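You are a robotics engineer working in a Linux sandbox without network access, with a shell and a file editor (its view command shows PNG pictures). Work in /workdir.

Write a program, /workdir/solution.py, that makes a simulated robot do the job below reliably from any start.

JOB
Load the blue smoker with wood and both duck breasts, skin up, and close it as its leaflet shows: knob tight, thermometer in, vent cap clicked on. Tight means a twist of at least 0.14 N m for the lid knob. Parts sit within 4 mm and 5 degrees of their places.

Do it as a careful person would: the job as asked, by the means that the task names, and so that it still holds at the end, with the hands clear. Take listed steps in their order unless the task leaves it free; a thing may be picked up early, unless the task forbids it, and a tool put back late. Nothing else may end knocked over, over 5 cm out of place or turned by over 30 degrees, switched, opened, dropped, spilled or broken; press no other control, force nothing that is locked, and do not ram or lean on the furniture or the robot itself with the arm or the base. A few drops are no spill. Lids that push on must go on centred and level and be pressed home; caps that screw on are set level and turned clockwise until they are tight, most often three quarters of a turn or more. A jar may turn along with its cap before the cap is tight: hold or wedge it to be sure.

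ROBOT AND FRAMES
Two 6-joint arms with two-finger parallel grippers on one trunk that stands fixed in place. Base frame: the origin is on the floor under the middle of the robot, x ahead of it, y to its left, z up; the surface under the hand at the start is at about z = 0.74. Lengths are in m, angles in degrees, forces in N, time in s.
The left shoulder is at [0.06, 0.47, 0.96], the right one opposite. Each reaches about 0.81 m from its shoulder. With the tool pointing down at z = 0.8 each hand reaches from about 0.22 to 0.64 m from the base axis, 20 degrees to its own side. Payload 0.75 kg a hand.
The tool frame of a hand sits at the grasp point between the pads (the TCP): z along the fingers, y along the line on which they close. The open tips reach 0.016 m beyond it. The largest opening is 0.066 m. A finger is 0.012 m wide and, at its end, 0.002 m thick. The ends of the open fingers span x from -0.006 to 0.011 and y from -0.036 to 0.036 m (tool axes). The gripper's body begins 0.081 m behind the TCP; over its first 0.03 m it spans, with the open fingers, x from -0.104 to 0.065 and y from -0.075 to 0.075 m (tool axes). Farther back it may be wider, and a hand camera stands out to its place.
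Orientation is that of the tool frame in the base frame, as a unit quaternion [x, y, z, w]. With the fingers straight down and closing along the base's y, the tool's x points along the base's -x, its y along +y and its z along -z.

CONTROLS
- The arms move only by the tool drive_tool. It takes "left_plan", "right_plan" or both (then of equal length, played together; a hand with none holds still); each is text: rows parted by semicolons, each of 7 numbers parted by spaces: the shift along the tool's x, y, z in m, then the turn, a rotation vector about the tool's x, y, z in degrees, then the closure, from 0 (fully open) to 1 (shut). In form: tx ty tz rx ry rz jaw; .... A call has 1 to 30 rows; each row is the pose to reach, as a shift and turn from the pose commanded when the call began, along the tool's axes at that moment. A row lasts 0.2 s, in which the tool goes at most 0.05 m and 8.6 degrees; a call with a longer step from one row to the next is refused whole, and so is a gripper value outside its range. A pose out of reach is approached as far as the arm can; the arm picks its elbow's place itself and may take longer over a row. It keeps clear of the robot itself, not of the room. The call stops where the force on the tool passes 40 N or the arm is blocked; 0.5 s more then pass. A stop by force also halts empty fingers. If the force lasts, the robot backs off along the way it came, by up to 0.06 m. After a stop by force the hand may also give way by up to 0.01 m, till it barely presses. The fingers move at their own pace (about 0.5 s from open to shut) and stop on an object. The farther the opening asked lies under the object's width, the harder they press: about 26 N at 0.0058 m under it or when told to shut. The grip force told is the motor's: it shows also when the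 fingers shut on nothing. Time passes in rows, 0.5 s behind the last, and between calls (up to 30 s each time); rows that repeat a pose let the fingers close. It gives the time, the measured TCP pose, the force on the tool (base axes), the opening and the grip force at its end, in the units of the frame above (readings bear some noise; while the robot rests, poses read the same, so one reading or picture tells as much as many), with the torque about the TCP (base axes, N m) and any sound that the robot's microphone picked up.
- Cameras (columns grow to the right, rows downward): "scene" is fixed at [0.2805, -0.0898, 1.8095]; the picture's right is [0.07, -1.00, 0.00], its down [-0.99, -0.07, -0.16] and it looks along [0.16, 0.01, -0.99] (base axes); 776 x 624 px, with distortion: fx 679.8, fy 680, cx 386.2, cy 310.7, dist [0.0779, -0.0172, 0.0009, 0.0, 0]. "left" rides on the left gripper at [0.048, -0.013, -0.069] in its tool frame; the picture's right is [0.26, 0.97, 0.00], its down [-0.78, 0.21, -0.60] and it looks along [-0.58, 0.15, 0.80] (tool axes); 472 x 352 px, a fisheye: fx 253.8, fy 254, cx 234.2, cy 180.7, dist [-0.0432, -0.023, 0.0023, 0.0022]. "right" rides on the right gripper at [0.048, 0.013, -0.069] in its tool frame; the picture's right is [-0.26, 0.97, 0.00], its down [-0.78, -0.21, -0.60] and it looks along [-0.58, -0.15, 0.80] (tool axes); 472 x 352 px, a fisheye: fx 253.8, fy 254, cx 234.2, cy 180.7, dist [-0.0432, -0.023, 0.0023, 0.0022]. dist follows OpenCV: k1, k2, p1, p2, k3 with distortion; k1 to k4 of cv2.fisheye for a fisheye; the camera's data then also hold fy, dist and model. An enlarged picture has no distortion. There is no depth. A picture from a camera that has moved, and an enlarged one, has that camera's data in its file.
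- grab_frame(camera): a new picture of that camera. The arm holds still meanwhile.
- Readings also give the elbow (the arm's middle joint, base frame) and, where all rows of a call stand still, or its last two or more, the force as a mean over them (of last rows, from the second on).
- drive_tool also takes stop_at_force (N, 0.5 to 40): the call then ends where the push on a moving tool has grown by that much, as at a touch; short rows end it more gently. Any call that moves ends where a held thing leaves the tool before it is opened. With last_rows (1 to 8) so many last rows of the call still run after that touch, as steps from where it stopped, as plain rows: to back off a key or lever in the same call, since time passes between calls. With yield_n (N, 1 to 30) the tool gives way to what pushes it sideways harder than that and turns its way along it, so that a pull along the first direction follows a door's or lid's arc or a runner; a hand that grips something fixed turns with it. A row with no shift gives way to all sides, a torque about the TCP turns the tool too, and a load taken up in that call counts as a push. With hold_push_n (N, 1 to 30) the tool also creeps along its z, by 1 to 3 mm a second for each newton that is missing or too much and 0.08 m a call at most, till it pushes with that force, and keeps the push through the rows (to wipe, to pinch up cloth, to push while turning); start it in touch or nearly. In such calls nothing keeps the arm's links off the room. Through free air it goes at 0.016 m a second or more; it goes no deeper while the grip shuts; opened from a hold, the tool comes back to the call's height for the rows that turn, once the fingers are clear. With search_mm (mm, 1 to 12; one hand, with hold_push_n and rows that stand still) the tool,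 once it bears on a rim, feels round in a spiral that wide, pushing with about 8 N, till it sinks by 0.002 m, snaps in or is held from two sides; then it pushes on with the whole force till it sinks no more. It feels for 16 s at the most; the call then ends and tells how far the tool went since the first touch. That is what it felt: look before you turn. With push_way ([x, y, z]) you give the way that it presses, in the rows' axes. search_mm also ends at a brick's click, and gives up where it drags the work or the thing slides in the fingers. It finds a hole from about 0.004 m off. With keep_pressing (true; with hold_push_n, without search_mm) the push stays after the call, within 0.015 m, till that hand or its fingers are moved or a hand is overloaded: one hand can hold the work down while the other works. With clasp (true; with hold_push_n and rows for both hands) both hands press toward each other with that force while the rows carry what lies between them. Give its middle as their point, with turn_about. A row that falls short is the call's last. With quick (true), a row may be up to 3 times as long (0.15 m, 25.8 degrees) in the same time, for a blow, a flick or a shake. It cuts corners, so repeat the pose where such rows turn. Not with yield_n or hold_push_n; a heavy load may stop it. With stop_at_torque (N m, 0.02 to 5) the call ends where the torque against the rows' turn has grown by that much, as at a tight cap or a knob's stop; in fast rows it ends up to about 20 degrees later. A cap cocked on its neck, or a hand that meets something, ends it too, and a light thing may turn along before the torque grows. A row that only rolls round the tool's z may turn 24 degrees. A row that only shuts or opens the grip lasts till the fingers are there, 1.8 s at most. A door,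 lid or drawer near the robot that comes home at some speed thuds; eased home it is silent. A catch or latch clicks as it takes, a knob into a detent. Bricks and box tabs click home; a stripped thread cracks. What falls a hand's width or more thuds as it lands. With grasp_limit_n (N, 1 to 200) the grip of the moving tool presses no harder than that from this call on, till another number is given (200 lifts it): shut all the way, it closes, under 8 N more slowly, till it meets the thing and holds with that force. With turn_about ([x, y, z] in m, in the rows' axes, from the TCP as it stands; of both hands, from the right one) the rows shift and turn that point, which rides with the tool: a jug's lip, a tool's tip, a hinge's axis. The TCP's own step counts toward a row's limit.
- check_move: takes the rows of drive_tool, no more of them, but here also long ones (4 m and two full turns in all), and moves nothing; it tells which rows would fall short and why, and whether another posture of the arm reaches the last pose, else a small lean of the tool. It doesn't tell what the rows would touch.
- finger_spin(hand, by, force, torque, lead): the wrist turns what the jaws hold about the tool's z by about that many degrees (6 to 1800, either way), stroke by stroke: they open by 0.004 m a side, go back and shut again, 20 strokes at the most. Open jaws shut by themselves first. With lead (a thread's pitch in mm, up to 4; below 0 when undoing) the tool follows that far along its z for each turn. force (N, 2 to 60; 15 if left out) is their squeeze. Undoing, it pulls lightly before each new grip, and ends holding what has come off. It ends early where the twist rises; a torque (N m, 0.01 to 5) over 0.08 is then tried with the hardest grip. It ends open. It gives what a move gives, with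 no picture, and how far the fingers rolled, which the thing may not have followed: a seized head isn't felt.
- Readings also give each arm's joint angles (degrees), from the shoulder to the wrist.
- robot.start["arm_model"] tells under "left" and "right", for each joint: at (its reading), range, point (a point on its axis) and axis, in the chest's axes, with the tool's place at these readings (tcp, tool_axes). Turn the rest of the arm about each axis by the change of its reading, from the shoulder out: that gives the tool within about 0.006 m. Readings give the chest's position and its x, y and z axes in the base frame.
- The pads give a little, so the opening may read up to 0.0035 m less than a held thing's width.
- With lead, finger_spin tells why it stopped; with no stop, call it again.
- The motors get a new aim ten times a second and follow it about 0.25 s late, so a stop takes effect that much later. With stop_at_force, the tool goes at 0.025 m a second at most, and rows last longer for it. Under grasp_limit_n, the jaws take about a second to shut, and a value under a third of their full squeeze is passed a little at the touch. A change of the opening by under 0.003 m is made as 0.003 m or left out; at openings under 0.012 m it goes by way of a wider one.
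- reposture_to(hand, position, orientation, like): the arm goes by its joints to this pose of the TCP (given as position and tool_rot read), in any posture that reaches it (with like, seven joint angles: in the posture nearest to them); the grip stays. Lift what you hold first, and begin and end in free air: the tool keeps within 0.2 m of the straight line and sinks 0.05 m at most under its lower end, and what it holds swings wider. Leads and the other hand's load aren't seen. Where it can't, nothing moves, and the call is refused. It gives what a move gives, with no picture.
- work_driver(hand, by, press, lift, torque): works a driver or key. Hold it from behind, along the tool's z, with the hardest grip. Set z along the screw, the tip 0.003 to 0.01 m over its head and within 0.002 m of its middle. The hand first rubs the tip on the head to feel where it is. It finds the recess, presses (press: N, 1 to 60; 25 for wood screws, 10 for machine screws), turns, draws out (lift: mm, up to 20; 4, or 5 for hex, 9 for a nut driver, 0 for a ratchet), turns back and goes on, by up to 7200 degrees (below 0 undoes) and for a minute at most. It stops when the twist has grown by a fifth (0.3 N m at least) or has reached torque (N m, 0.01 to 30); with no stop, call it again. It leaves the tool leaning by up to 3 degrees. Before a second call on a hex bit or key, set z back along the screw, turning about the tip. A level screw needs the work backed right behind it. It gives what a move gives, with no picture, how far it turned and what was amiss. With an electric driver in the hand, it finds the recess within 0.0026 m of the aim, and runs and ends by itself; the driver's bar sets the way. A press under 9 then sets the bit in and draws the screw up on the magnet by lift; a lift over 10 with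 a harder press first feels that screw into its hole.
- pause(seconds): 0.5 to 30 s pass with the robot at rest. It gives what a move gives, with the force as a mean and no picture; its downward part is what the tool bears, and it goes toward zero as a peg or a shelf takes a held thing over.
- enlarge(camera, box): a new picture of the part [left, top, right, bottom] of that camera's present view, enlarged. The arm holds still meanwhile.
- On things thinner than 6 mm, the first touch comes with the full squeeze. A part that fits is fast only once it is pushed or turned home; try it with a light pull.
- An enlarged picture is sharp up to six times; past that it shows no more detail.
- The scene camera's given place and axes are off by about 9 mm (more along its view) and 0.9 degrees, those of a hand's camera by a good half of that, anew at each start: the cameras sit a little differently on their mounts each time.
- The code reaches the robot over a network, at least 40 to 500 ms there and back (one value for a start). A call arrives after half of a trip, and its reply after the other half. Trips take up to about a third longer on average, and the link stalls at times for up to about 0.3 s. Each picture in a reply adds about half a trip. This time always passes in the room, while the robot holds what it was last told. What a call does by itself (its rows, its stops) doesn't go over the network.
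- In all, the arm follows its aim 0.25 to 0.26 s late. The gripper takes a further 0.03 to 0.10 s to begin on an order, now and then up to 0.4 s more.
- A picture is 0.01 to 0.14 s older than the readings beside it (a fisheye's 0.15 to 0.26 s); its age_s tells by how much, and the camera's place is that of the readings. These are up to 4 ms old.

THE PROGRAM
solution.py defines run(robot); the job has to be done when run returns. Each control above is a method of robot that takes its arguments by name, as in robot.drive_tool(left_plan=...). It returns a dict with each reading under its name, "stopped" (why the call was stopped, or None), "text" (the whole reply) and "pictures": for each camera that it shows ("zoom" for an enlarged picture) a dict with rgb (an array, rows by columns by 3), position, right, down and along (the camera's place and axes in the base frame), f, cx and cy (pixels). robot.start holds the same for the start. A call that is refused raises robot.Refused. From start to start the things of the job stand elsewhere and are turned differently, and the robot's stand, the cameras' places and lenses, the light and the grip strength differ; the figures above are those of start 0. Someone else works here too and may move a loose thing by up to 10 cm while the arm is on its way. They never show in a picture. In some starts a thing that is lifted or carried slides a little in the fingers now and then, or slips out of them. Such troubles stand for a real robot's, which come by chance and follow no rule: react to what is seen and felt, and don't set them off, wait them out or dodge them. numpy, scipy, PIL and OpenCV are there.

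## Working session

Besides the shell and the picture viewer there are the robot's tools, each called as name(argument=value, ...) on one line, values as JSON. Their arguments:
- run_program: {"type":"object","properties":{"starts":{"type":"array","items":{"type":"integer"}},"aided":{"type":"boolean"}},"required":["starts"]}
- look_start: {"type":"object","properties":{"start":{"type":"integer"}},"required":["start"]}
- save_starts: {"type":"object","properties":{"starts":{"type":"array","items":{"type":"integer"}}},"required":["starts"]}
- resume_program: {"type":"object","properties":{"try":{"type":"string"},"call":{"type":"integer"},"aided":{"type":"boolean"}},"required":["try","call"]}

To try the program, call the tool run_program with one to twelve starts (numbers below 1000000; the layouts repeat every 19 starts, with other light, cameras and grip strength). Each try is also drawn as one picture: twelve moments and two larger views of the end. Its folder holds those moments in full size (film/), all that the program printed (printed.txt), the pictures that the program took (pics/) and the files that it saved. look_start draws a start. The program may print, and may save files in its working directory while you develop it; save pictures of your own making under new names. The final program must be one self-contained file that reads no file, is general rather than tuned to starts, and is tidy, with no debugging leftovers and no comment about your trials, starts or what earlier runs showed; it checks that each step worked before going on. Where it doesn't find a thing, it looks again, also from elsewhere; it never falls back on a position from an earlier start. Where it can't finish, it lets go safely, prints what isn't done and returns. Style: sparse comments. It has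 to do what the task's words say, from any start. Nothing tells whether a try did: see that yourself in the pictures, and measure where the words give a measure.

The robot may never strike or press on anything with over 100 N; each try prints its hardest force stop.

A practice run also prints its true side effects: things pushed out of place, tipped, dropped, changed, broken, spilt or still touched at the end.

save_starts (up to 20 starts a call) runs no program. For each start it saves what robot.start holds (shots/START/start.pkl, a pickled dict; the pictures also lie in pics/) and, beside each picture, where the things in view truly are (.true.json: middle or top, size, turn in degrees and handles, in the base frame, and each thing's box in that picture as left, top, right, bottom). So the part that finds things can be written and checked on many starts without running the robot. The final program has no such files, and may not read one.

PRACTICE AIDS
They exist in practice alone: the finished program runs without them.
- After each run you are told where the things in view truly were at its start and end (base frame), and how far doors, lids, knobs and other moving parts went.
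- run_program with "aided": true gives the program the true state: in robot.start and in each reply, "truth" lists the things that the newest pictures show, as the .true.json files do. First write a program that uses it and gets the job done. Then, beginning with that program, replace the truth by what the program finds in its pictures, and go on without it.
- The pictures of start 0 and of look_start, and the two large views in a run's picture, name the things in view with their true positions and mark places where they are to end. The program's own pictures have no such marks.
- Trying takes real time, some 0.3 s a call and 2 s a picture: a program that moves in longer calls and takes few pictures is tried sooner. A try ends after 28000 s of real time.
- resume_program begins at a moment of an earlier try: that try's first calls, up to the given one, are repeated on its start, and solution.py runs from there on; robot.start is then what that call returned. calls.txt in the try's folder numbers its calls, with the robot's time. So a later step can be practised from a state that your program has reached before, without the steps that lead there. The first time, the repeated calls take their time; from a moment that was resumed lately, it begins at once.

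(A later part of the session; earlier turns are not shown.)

```bash
cd /workdir; ls; wc -l src/*.py; cat dev/build.sh
```

```text
dev
pics
runs
shots
solution.py
src
start0
   174 src/a_geometry.py
   123 src/b_camera.py
   203 src/c_models.py
   116 src/d_belief.py
   227 src/e_arm.py
   236 src/f_world.py
   385 src/g_survey.py
   159 src/h_plan.py
   261 src/i_hands.py
   435 src/k_job.py
     4 src/z_run.py
  2323 total
#!/bin/bash
# build.sh [dev main [RUN CALL]]  -> solution.py ; without argument the final file
cd /workdir
if [ -n "$1" ]; then cat src/[a-y]_*.py dev/devpre.py dev/$1 > solution.py; if [ -n "$2" ]; then echo "RESUME=('$2',$3)" >> solution.py; else echo "RESUME=None" >> solution.py; fi; else cat src/[a-z]_*.py | grep -v '# DEV$' > solution.py; fi
python3 -c "import ast;ast.parse(open('/workdir/solution.py').read())" && wc -l solution.py
```

```bash
cd /workdir; cat src/a_geometry.py src/b_camera.py src/c_models.py
```

```text
"""Loads and closes the duck smoker. Lengths are in mm, angles in degrees."""
import itertools
import re
from contextlib import suppress
from functools import lru_cache

import cv2
import numpy as np
from numpy.linalg import inv, norm
from scipy.ndimage import gaussian_filter1d, median_filter
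from scipy.spatial import ConvexHull
from scipy.spatial.transform import Rotation

EX, EY, EZ = np.eye(3)
TABLE = 740.0
DOWN = np.diag([-1.0, 1.0, -1.0])


class Trouble(Exception):
    """A step did not work out."""


# ---------------------------------------------------------------- geometry

def turn(vector):
    return cv2.Rodrigues(np.radians(np.asarray(vector, float)))[0]


def turn_of(R):
    return np.degrees(Rotation.from_matrix(R[:3, :3]).as_rotvec())


def rx(angle):
    c, s = np.cos(np.radians(angle)), np.sin(np.radians(angle))
    return np.array([[1, 0, 0], [0, c, -s], [0, s, c]])


def ry(angle):
    c, s = np.cos(np.radians(angle)), np.sin(np.radians(angle))
    return np.array([[c, 0, s], [0, 1, 0], [-s, 0, c]])


def rz(angle):
    c, s = np.cos(np.radians(angle)), np.sin(np.radians(angle))
    return np.array([[c, -s, 0], [s, c, 0], [0, 0, 1]])


def wrap(angle, period=360):
    return (angle + period / 2) % period - period / 2


def unit(v):
    return v / (norm(v, axis=-1, keepdims=True) + 1e-12)


def pose(position=(0, 0, 0), R=np.eye(3)):
    T = np.eye(4)
    T[:3, :3], T[:3, 3] = R, position
    return T


def flat(x, y, yaw, z=TABLE):
    return pose([x, y, z], rz(yaw))


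def yaw_of(T):
    return np.degrees(np.arctan2(T[1, 0] - T[0, 1], T[0, 0] + T[1, 1]))


def tilt_of(T):
    return np.degrees(np.arccos(np.clip(T[2, 2], -1, 1)))


def is_tipped(T):
    return bool(tilt_of(T) > 45)


def apply(T, points):
    return np.asarray(points, float) @ T[:3, :3].T + T[:3, 3]


def nudge(T, step):
    return pose(T[:3, 3] + step[:3], turn(step[3:]) @ T[:3, :3])


def between(A, B):
    return np.r_[B[:3, 3] - A[:3, 3], turn_of(B[:3, :3] @ A[:3, :3].T)]


def raised(T, height):
    return pose(T[:3, 3] + height * EZ, T[:3, :3])


def at_height(T, z):
    return raised(T, z - T[2, 3])


def creases_of(hull):
    """The ends of a hull's edges, the faces on their two sides and the cosine between these."""
    face, slot = np.nonzero(hull.neighbors > np.arange(len(hull.neighbors))[:, None])
    faces = face, hull.neighbors[face, slot]
    ends = [hull.points[hull.simplices[face, (slot + k) % 3]] for k in (1, 2)]
    return ends, faces, (hull.equations[faces[0], :3] * hull.equations[faces[1], :3]).sum(1)


class Solid:
    """The convex hull of some corners."""

    def __init__(self, corners):
        self.corners = np.array(corners, float)
        self.hull = ConvexHull(self.corners)
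        self.planes = np.unique(self.hull.equations.round(4), axis=0)

    def wire(self):
        ends, _, cosine = creases_of(self.hull)
        return np.vstack([np.linspace(a, b, int(norm(b - a) / 6) + 2) for a, b, c in zip(*ends, cosine) if c < 0.999])

    def gap(self, points):
        return (points @ self.planes[:, :3].T + self.planes[:, 3]).max(-1)

    def crossing(self, eye, points, grow):
        """Where the rays to the points enter (1 is the point itself); inf if they miss."""
        height = self.planes[:, :3] @ eye + self.planes[:, 3] - grow
        rate = (points - eye) @ self.planes[:, :3].T + 1e-9
        t = -height / rate
        enter, leave = np.where(rate < 0, t, 0).max(1), np.where(rate > 0, t, np.inf).min(1)
        return np.where(enter < leave, enter, np.inf)


class Body:
    """A rigid shape made of solids."""

    def __init__(self, solids):
        self.solids = solids
        self.wire = np.unique(np.vstack([solid.wire() for solid in solids]).round(1), axis=0)
        self.low, self.high = self.wire.min(0), self.wire.max(0)
        self.middle, self.radius = (self.low + self.high) / 2, norm(self.high - self.low) / 2

    def lowest(self, T):
        return (self.wire @ T[2, :3]).min() + T[2, 3]

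    def lying(self, R, x, y, z):
        """The pose turned by R with the middle over a point and the lowest corner at height z."""
        return pose(np.r_[[x, y] - (R @ self.middle)[:2], z - self.lowest(pose(R=R))], R)

    def gap_to(self, points, far):
        points = points[((points > self.low - far) & (points < self.high + far)).all(1)]
        return min([far] + [solid.gap(points).min() for solid in self.solids if len(points)])

    def gap(self, T, other, U, far=30):
        """About the distance between this body at T and another at U, up to far."""
        into = inv(U) @ T
        if norm(apply(into, self.middle) - other.middle) > self.radius + other.radius + far:
            return far
        return min(other.gap_to(apply(into, self.wire), far), self.gap_to(apply(inv(into), other.wire), far))


def heights(points, layout):
    """The height of the topmost surface over some points of the table; layout lists (body, pose)."""
    eye, points = np.r_[points[0, :2], 1e5], np.c_[points[:, :2], np.full(len(points), TABLE)]
    hits = [solid.crossing(apply(inv(T), eye), apply(inv(T), points), 0) for body, T in layout for solid in body.solids]
    return eye[2] + np.minimum(1, np.min(hits, 0)) * (TABLE - eye[2])


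def box(xs, ys, zs):
    return Solid(list(itertools.product(xs, ys, zs)))


def slab(a, b, z0, z1):
    return box((-a, a), (-b, b), (z0, z1))


def drum(r, z0, z1, y=0):
    return Solid([rz(a) @ [r, 0, z] + y * EY for a in range(0, 360, 30) for z in (z0, z1)])


# ---------------------------------------------------------------- pictures

def sample(image, pixels, mode=cv2.INTER_LINEAR):
    pixels = pixels.astype("f4")
    return cv2.remap(image, pixels[..., 0], pixels[..., 1], mode, borderMode=cv2.BORDER_CONSTANT)


class Shot:
    """A picture as brightness, blueness and greenness, with its lens and place."""

    def __init__(self, data):
        self.lens = data
        u, _, v = np.linalg.svd(np.c_[data["right"], data["down"], data["along"]])
        self.T = pose(np.array(data["position"]) * 1000, u @ v)
        self.size = np.array(data["rgb"].shape[1::-1])
        r, g, b = np.moveaxis(cv2.GaussianBlur(data["rgb"].astype("f4"), (0, 0), 0.7), 2, 0)
        total = r + g + b + 30
        self.tones = np.dstack([np.log(total) / 2, 1.5 * (b - r) / total, (2 * g - r - b) / total])
        self.free = np.pad(np.ones(self.size[::-1] - 6, "u1"), 3)
        self.fisheye = data.get("model") == "fisheye"
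        if self.fisheye:
            y, x = np.mgrid[:self.size[1], :self.size[0]]
            radius = np.hypot(x - data["cx"], y - data["cy"]).astype(int)
            lit = np.bincount(radius.ravel(), total.ravel() > 100) / np.maximum(1, np.bincount(radius.ravel()))
            self.free[radius > np.nonzero(lit > 0.15)[0].max(initial=200) - 8] = 0

    def project(self, points):
        lens = self.lens
        x, y, z = np.moveaxis((np.asarray(points, float) - self.T[:3, 3]) @ self.T[:3, :3], -1, 0)
        if self.fisheye:
            r = np.hypot(x, y) + 1e-9
            t, k = np.arctan2(r, z), lens["dist"]
            q = np.minimum(t * t, 2)
            gain = t * (1 + q * (k[0] + q * (k[1] + q * (k[2] + q * k[3])))) / r
            a, b = x * gain, y * gain
        else:
            a, b = x / np.maximum(z, 1), y / np.maximum(z, 1)
            if "dist" in lens:
                q, k = np.minimum(a * a + b * b, 2), lens["dist"]
                gain = 1 + q * (k[0] + q * (k[1] + q * k[4]))
                a, b = (a * gain + 2 * k[2] * a * b + k[3] * (q + 2 * a * a),
                        b * gain + k[2] * (q + 2 * b * b) + 2 * k[3] * a * b)
        return np.stack([lens["f"] * a + lens["cx"], lens.get("fy", lens["f"]) * b + lens["cy"]], -1)

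    def hide(self, T, solid, margin):
        """Masks the pixels that a solid covers, with a margin in mm."""
        corners = apply(T, solid.corners)
        cloud = (corners[:, None] + corners[None]).reshape(-1, 3) / 2
        depth = (cloud - self.T[:3, 3]) @ self.T[:3, 2]
        if (depth > 5).sum() < 3:
            return
        hull = cv2.convexHull(np.clip(self.project(cloud[depth > 5]), -5000, 5000).astype("i4"))
        reach = margin * self.lens["f"] / max(60, norm(corners.mean(0) - self.T[:3, 3]))
        cv2.fillConvexPoly(self.free, hull, 0)
        cv2.polylines(self.free, [hull], True, 0, int(2 * reach) + 1)


def fit_edges(shot, edges_at, T0, spread, rounds=3):
    """Fits a model's edges to a picture, starting from T0 with the covariance spread.

    Returns the step from T0, its information matrix, and the share and number of edge points matched.
    """
    rng = np.random.default_rng(0)
    root = np.linalg.cholesky(spread + 1e-8 * np.eye(6))
    z, doubt = np.zeros(6), np.eye(6) * 1.5
    for stage in range(rounds + 2):
        T = nudge(T0, root @ z)
        edges = edges_at(T)
        points = apply(T, edges[:, :3])
        u = shot.project(points)
        seen = sample(shot.free, np.r_[u, [[0, 0]]][None], cv2.INTER_NEAREST)[0, :-1] > 0
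        if seen.sum() < 8:
            return np.zeros(6), np.zeros((6, 6)), 0.0, 0
        edges, points, u = edges[seen], points[seen], u[seen]
        tangent = unit(shot.project(points + 0.1 * edges[:, 3:6] @ T[:3, :3].T) - u)
        normal = np.c_[-tangent[:, 1], tangent[:, 0]]
        normal *= np.sign(((shot.project(points + 0.1 * edges[:, 6:9] @ T[:3, :3].T) - u) * normal).sum(1))[:, None]
        J = np.stack([((shot.project(apply(nudge(T, d / 100), edges[:, :3])) - u) * normal).sum(1) * 100
                      for d in np.eye(6)], 1)
        A, index = J @ root, np.arange(len(u))
        reach = np.clip(1.5 * np.sqrt(((A @ doubt) * A).sum(1)), 3, 10)[:, None, None] * np.linspace(-1, 1, 7)[:, None]
        weight = edges[:, 12] * sample(shot.free, u[:, None] + normal[:, None] * reach, cv2.INTER_NEAREST).all(1) + 1e-6
        searching = stage < rounds
        pitch = max(0.5, np.sqrt(np.mean(((A @ doubt) * A).sum(1))) / 8) if searching else 0.5
        half = 28 if searching else 10
        offsets = np.arange(-half - 2, half + 3) * pitch
        lines = u[:, None] + normal[:, None] * offsets[:, None]
        profile = sample(cv2.GaussianBlur(shot.tones, (0, 0), min(pitch, 12)) if pitch > 0.8 else shot.tones, lines)
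        slope, cue = profile[:, 4:] - profile[:, :-4], edges[:, None, 9:12]
        free = sample(shot.free, lines, cv2.INTER_NEAREST)
        free, size = free[:, 4:] * free[:, :-4], norm(slope, axis=2)
        response = size * np.where(cue.any(2), 0.1 + np.maximum((unit(slope) * cue).sum(2), 0) ** 2, 1) * free
        if searching:
            score = np.where(free > 0, response / (response + 0.15), 0.15) * weight[:, None]
            score = cv2.GaussianBlur(score.astype("f4"), (7, 1), 1.2, sigmaY=0.01)
            crowd = rng.standard_normal((3000, 6)) @ np.linalg.cholesky(doubt).T
            for _ in range(5):
                bins = np.clip(np.rint(crowd @ A.T / pitch).astype(int) + half, 0, 2 * half)
                merit = score[index, bins].sum(1) / weight.sum() - 0.004 * ((crowd + z) ** 2).sum(1)
                best = crowd[np.argsort(-merit)[:60]]
                scatter = np.linalg.cholesky(np.cov(best.T) * 0.3 + doubt * 1e-5)
                crowd = np.r_[best, best[rng.integers(0, 60, 900)] + rng.standard_normal((900, 6)) @ scatter.T]
            z = z + best[0]
            doubt = inv(inv(doubt) + A.T @ A / len(A) * 6 / max(2 * pitch, 1.2) ** 2)
            continue
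        k = np.clip((response * np.exp(-0.08 * offsets[2:-2] ** 2)).argmax(1), 1, 2 * half - 1)
        for _ in range(2):
            rises = [response[index, k + s] > response[index, k] for s in (1, -1)]
            k = np.clip(k + rises[0] - rises[1], 1, 2 * half - 1)
        left, peak, right = (response[index, k + s] for s in (-1, 0, 1))
        shift = (k - half + np.clip((right - left) / (4 * peak - 2 * left - 2 * right + 1e-6), -1, 1)) * pitch
        trust, step = weight * peak ** 2 / (peak ** 2 + 0.04 ** 2), np.zeros(6)
        slack = max(0.7, 0.25 * shot.lens["f"] / norm(T[:3, 3] - shot.T[:3, 3]))
        for _ in range(8):
            miss = (shift - A @ step) / slack
            w = trust / (1 + miss ** 2) ** 2 / (2 * slack) ** 2
            step = np.linalg.solve(A.T @ (A * w[:, None]) + np.eye(6), A.T @ (w * shift) - z)
        z = z + step
    matched = trust * (abs(miss) < 1.7)
    DBG.append((shot, u + normal * (A @ step)[:, None], matched / weight))  # DEV
    return root @ z, J.T @ (J * w[:, None]), matched.sum() / weight.sum(), int((matched > weight / 2).sum())


# ---------------------------------------------------------------- shapes of the things
# A thing's frame is at the middle of its foot. An edge row holds a point, its tangent, the way
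# inward, the change of tone expected on going inward (or zeros) and a weight.

WOOD, BLUE, STEEL, BLACK = (0, -0.26, 0), (-0.15, 0.44, 0.06), (0, 0, 0), (-0.45, 0, 0)
WHITE, RED, SKIN, WIRE = (0.15, -0.03, 0), (-0.1, -0.74, -0.5), (0.05, -0.25, -0.05), (0.3, 0, 0)
ANY, DARKER, LIGHTER = (0, 0, 0), (-1, 0, 0), (1, 0, 0)


def edge_rows(points, tangents, inward, cue, weight):
    parts = (tangents, inward, cue)
    return np.c_[points, np.hstack([np.broadcast_to(p, points.shape) for p in parts]), np.full(len(points), weight)]


def line(a, b, inward, cue=ANY, weight=1.0, count=20):
    return edge_rows(np.linspace(a, b, count), unit(np.subtract(b, a)), inward, cue, weight)


def ring(centre, radius, cue, weight=1.0, count=24):
    out = np.array([rz(a)[:, 0] for a in np.arange(count) * 360 / count])
    return edge_rows(centre + radius * out, np.cross(EZ, out), -out, cue, weight)


def frame(x, y, z, cue, weight):
    return [side for s in (-1, 1) for side in (line([s * x, 6 - y, z], [s * x, y - 6, z], -s * EX, cue, weight, 26),
                                               line([6 - x, s * y, z], [x - 6, s * y, z], -s * EY, cue, weight, 16))]


class Outline:
    """The rim, and the sharp edges inside it, of a convex shape as seen from a point."""

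    def __init__(self, corners, tone, count, weight=1.0, creases=0.0):
        hull = ConvexHull(corners)
        self.corners, self.tone, self.count, self.weight, self.creases = corners, tone, count, weight, creases
        self.middle, self.planes = hull.points[hull.vertices].mean(0), hull.equations
        self.ends, self.faces, cosine = creases_of(hull)
        self.sharp = cosine < 0.5

    def edges(self, eye):
        front = self.planes[:, :3] @ eye + self.planes[:, 3] > 0
        one, other = front[self.faces[0]], front[self.faces[1]]
        rim = one != other
        use = rim | (one & other & self.sharp & (self.creases > 0))
        a, b, rim = self.ends[0][use], self.ends[1][use], rim[use]
        if not len(a):
            return np.zeros((0, 13))
        length = norm(unit(a - eye) - unit(b - eye), axis=1)
        total = np.cumsum(length)
        at = (np.arange(self.count) + 0.5) / self.count * total[-1]
        k = np.searchsorted(total, at)
        points = b[k] + (a[k] - b[k]) * ((total[k] - at) / length[k])[:, None]
        rows = edge_rows(points, unit(b[k] - a[k]), unit(self.middle - points), ANY, self.weight)
        rows[rim[k], 9:12] = np.nan
        rows[~rim[k], 12] *= self.creases
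        return rows


def lathe(profile, y=0):
    return np.array([rz(a) @ [r, 0, z] + y * EY for a in range(0, 360, 9) for r, z in profile])


def stack(levels, corner=0.0):
    """Corners of rounded rectangles given as half length, half width and height."""
    return np.array([np.r_[np.sign(rz(a)[:2, 0]) * [x - corner, y - corner], z] + corner * rz(a)[:, 0]
                     for a in np.add.outer([0, 90, 180, 270], [1, 45, 89]).ravel() for x, y, z in levels])


def breast(profile, power=2.7):
    t = np.radians(np.arange(0, 360, 7.5))
    x, y = (np.sign(v) * abs(v) ** (2 / power) for v in (np.cos(t), np.sin(t)))
    return np.vstack([np.c_[x * a, y * b, np.full(len(t), z)] for a, b, z in profile])


class Kind(Body):
    def __init__(self, size, tone, solids, outlines, marks=(), least=0.55):
        super().__init__(solids)
        self.size, self.tone, self.outlines = np.array(size, float), tone, outlines
        self.marks = np.vstack([np.zeros((0, 13)), *marks])
        self.least = least  # the share of its edges that a true match shows


def grid_wires():
    thin, thick = (lathe([(r, -1), (r, 1)])[::3] for r in (0.8, 1.35))
    wires = [Outline((thin * [1, 1, 56])[:, [2, 0, 1]] + [0, 12.03 * k, 2.6], WIRE, 8, 0.3) for k in range(-7, 8) if k]
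    for half, far, order in ((54, 96.7, [2, 0, 1]), (88, 61.7, [0, 2, 1])):
        wires += [Outline((thick * [1, 1, half])[:, order] + np.array([s * far, 1.6, 0])[order], WIRE, 36)
                  for s in (-1, 1)]
    return wires


PAN_WALLS = [part for s in (-1, 1) for part in (box((s * 65, s * 68), (-103, 103), (0, 62)),
                                                box((-68, 68), (s * 100, s * 103), (0, 62)),
                                                box((s * 60, s * 65), (-81, 81), (42, 46.5)))]
RIBS = Body([box((s * 24.5, s * 26.5), (-80, 80), (3, 7)) for s in (-1, 1)])
COLLAR, GROMMET, NEEDLE = -70.1, 83.3, 206
BLOCK = np.array([[s * x * k, s * y * k, z] for x, y in ((15.95, 12.45), (-14.4, 14)) for s in (-1, 1)
                  for k, z in ((0.98, 0.1), (1, 16.8))])
LID_PARTS = [slab(63, 98, 0, 7), slab(67, 102, 7, 39.5), drum(3, 40, 52), drum(8, 40, 52, COLLAR),
             drum(8, 40, 48, GROMMET)]


def lid_kind(*foot):
    return Kind((136, 206, 52), BLUE, LID_PARTS,
                [Outline(stack([*foot, (68, 103, 37.5), (66, 101, 40)], 5.5), BLUE, 140),
                 Outline(lathe([(8, 40), (8, 47), (7, 48)], GROMMET), BLACK, 24),
                 Outline(lathe([(8, 40), (8, 52)], COLLAR), STEEL, 20, 0.6),
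                 Outline(lathe([(3, 40), (3, 52)]), STEEL, 12, 0.6)],
                [ring([0, COLLAR, 52], 5.3, DARKER, 0.6, 16)])


CLOSED = lid_kind((66.9, 101.9, -52.4), (68, 103, -48.4))  # on the pan, the two have one outline
KINDS = {
    "pan": Kind((136, 206, 62), BLUE, PAN_WALLS + [slab(66, 101, 0, 3)],
                [Outline(stack([(66.9, 101.9, 2.6), (68, 103, 6.6), (68, 103, 61.2)], 5), BLUE, 160)],
                frame(65.3, 100.3, 62, DARKER, 1) + frame(67.8, 102.8, 61.5, ANY, 0.6)),
    "lid": lid_kind((68, 103, 7.2)),
    "guard": Kind((112, 188, 37), STEEL,
                  [slab(55, 93, 0, 26.5), slab(6, 50, 26, 37), box((-56, 56), (91, 94), (26, 30.5)),
                   box((-56, 56), (-94, -91), (26, 30.5))],
                  [Outline(stack([(56, 94, 26.8), (56, 94, 30)]), STEEL, 120),
                   Outline(stack([(6, 50, 26.5), (6, 50, 35), (4, 48, 37)]), STEEL, 40, 0.7)]),
    "grid": Kind((127, 197, 30), STEEL, [slab(62, 97, 0, 1), slab(20, 1.5, 2, 30)],
                 grid_wires() + [Outline(stack([(19.8, 1.3, 3), (19.8, 1.3, 29.3)]), WOOD, 30, 0.7, 1)], least=0.45),
    "block": Kind((32, 28, 17), WOOD, [Solid(BLOCK)], [Outline(BLOCK, WOOD, 72, creases=1)], least=0.6),
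    "duck": Kind((112, 50, 26), SKIN, [Solid(breast([(55, 24, 0), (55, 24, 14), (35, 13, 25)])[::3])],
                 [Outline(breast([(52.6, 22.2, 0), (55.6, 25.2, 6), (55.6, 25.2, 11), (53.2, 22.8, 18.6),
                                  (39.6, 16.2, 24.5)]), SKIN, 80)], least=0.45),
    "knob": Kind((36, 36, 28), BLACK, [drum(17.5, 14, 27.5), drum(10, 0, 14)],
                 [Outline(lathe([(15, 14.1), (16.9, 15.1), (17.7, 17), (17.7, 25), (16.8, 27), (15, 27.8)]), BLACK, 60),
                  Outline(lathe([(10, 0), (10, 14)]), BLACK, 24, 0.7)]),
    "cap": Kind((24, 24, 17), RED, [drum(12, 0, 17)],
                [Outline(lathe([(11.9, 0), (11.9, 15.3), (11.4, 16.4), (10.3, 16.9)]), RED, 50)],
                [ring([0, 0, -0.2], 8.3, DARKER, count=24)]),
    "thermometer": Kind((36, 36, 53), STEEL, [drum(18, 40, 52.4), drum(2, 0, 40)],
                        [Outline(lathe([(18, 40), (18, 52.4)]), STEEL, 30, 0.4),
                         Outline(lathe([(2, 0), (2, 34)]), STEEL, 24, 0.6)],
                        [ring([0, 0, 52.4], 17.8, LIGHTER, count=48), ring([0, 0, 52.8], 1.7, DARKER, count=10)]),
    "stand": Kind((80, 44, 40), WOOD, [slab(40, 22, 0, 40)],
                  [Outline(stack([(40, 22, 0), (40, 22, 40)]), WOOD, 110, creases=1)]),
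    "board": Kind((280, 66, 8), WHITE, [slab(140, 33, 0, 8)],
                  [Outline(stack([(140, 33, 0.5), (140, 33, 7.5)], 2), WHITE, 140)]),
}

# The leaflet's steps: the sort of part, what bears it, and its place along and above that.
SLOTS = [("block", "pan", 56, 3.3), ("block", "pan", 0, 3.3), ("block", "pan", -56, 3.3), ("guard", "pan", 0, 3.3),
         ("grid", "pan", 0, 46.5), ("duck", "pan", 46.6, 49.5), ("duck", "pan", -46.6, 49.5), ("lid", "pan", 0, 55),
         ("knob", "lid", 0, 44), ("cap", "lid", COLLAR, 41.5), ("thermometer", "lid", GROMMET, 14)]

TIP = np.array([2.7, 0, 16])
HAND_BODY = [box((-25, 38), (-75, 75), (-108, -81)), box((-104, -30), (-23, 23), (-140, -92)),
             box((-30, 32), (-32, 32), (-215, -100)), box((38, 68), (-27, 27), (-92, -65))]
HOUSING = Body(HAND_BODY)
PLATFORM = Kind((82, 1120, 95), BLACK, [box((100, 182), (-560, 560), (TABLE, 835))], [])


def finger_solids(width):
    """The two fingers, each as a blade and a knuckle, in the tool frame."""
    blade = [(-2.1, 0, 16), (7.5, 0, 16), (-2.1, 2.2, 16), (7.5, 2.2, 16),
             (-26, 6, -50), (21, 6, -50), (-26, 30, -50), (21, 30, -50)]
    knuckle = [(x, y, z) for x, z in ((18, -35), (30, -47), (28, -60), (20, -81), (-22, -81), (-27, -50))
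               for y in (6, 26 if z > -55 else 38)]
    return [Solid((np.array(part) + width / 2 * EY) * [1, s, 1]) for part in (blade, knuckle) for s in (-1, 1)]


@lru_cache(None)
def hand_body(width):
    return Body(finger_solids(width) + HAND_BODY)


def finger_edges(width):
    rows = []
    for s in (-1, 1):
        y, out = s * (width / 2 + 0.12), s * EY
        inner, outer = np.array([-0.36, s * 0.1, -1]), np.array([0.2, s * 0.43, -1])
        rows += [line([-1, y, 16.1], [5, y, 16.1], out - EZ, DARKER, count=8),
                 line([-2.1, y, 16] + 3 * inner, [-2.1, y, 16] + 50 * inner, out, DARKER, count=24),
                 line([7.5, y + s * 2.15, 16] + 2 * outer, [7.5, y + s * 2.15, 16] + 30 * outer, -EX, DARKER)]
    return np.vstack(rows)


def visible_edges(kind, T, eye, others, floor=0.0):
    """The edges of a thing at T that others, listed as (kind, pose), do not hide with their parts above a floor."""
    local = apply(inv(T), eye)
    parts = [outline.edges(local) for outline in kind.outlines]
    tones = np.vstack([np.tile(o.tone, (len(p), 1)) for o, p in zip(kind.outlines, parts)] + [kind.marks[:, :3]])
    rows = np.vstack(parts + [kind.marks])
    behind, nearest = np.tile(np.array(WOOD), (len(rows), 1)), np.full(len(rows), np.inf)
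    clear, sight = np.ones(len(rows), bool), apply(T, rows[:, :3]) - eye
    own = 1 - 3 / norm(sight, axis=1)
    foreign = np.minimum(own, (floor - eye[2]) / np.minimum(sight[:, 2], -1e-3))
    for other, place in [(kind, T)] + others:
        into = inv(place) @ T
        start, points = apply(into, local), apply(into, rows[:, :3])
        for solid in other.solids:
            t = solid.crossing(start, points, -0.8 if place is T else 0.3)
            clear &= t > (own if place is T else foreign)
            behind[t < nearest], nearest = other.tone, np.minimum(t, nearest)
    contrast = tones - behind
    rim = np.isnan(rows[:, 9])
    rows[rim, 9:12] = (unit(contrast) * (norm(contrast, axis=1, keepdims=True) > 0.2))[rim]
    return rows[clear]
```

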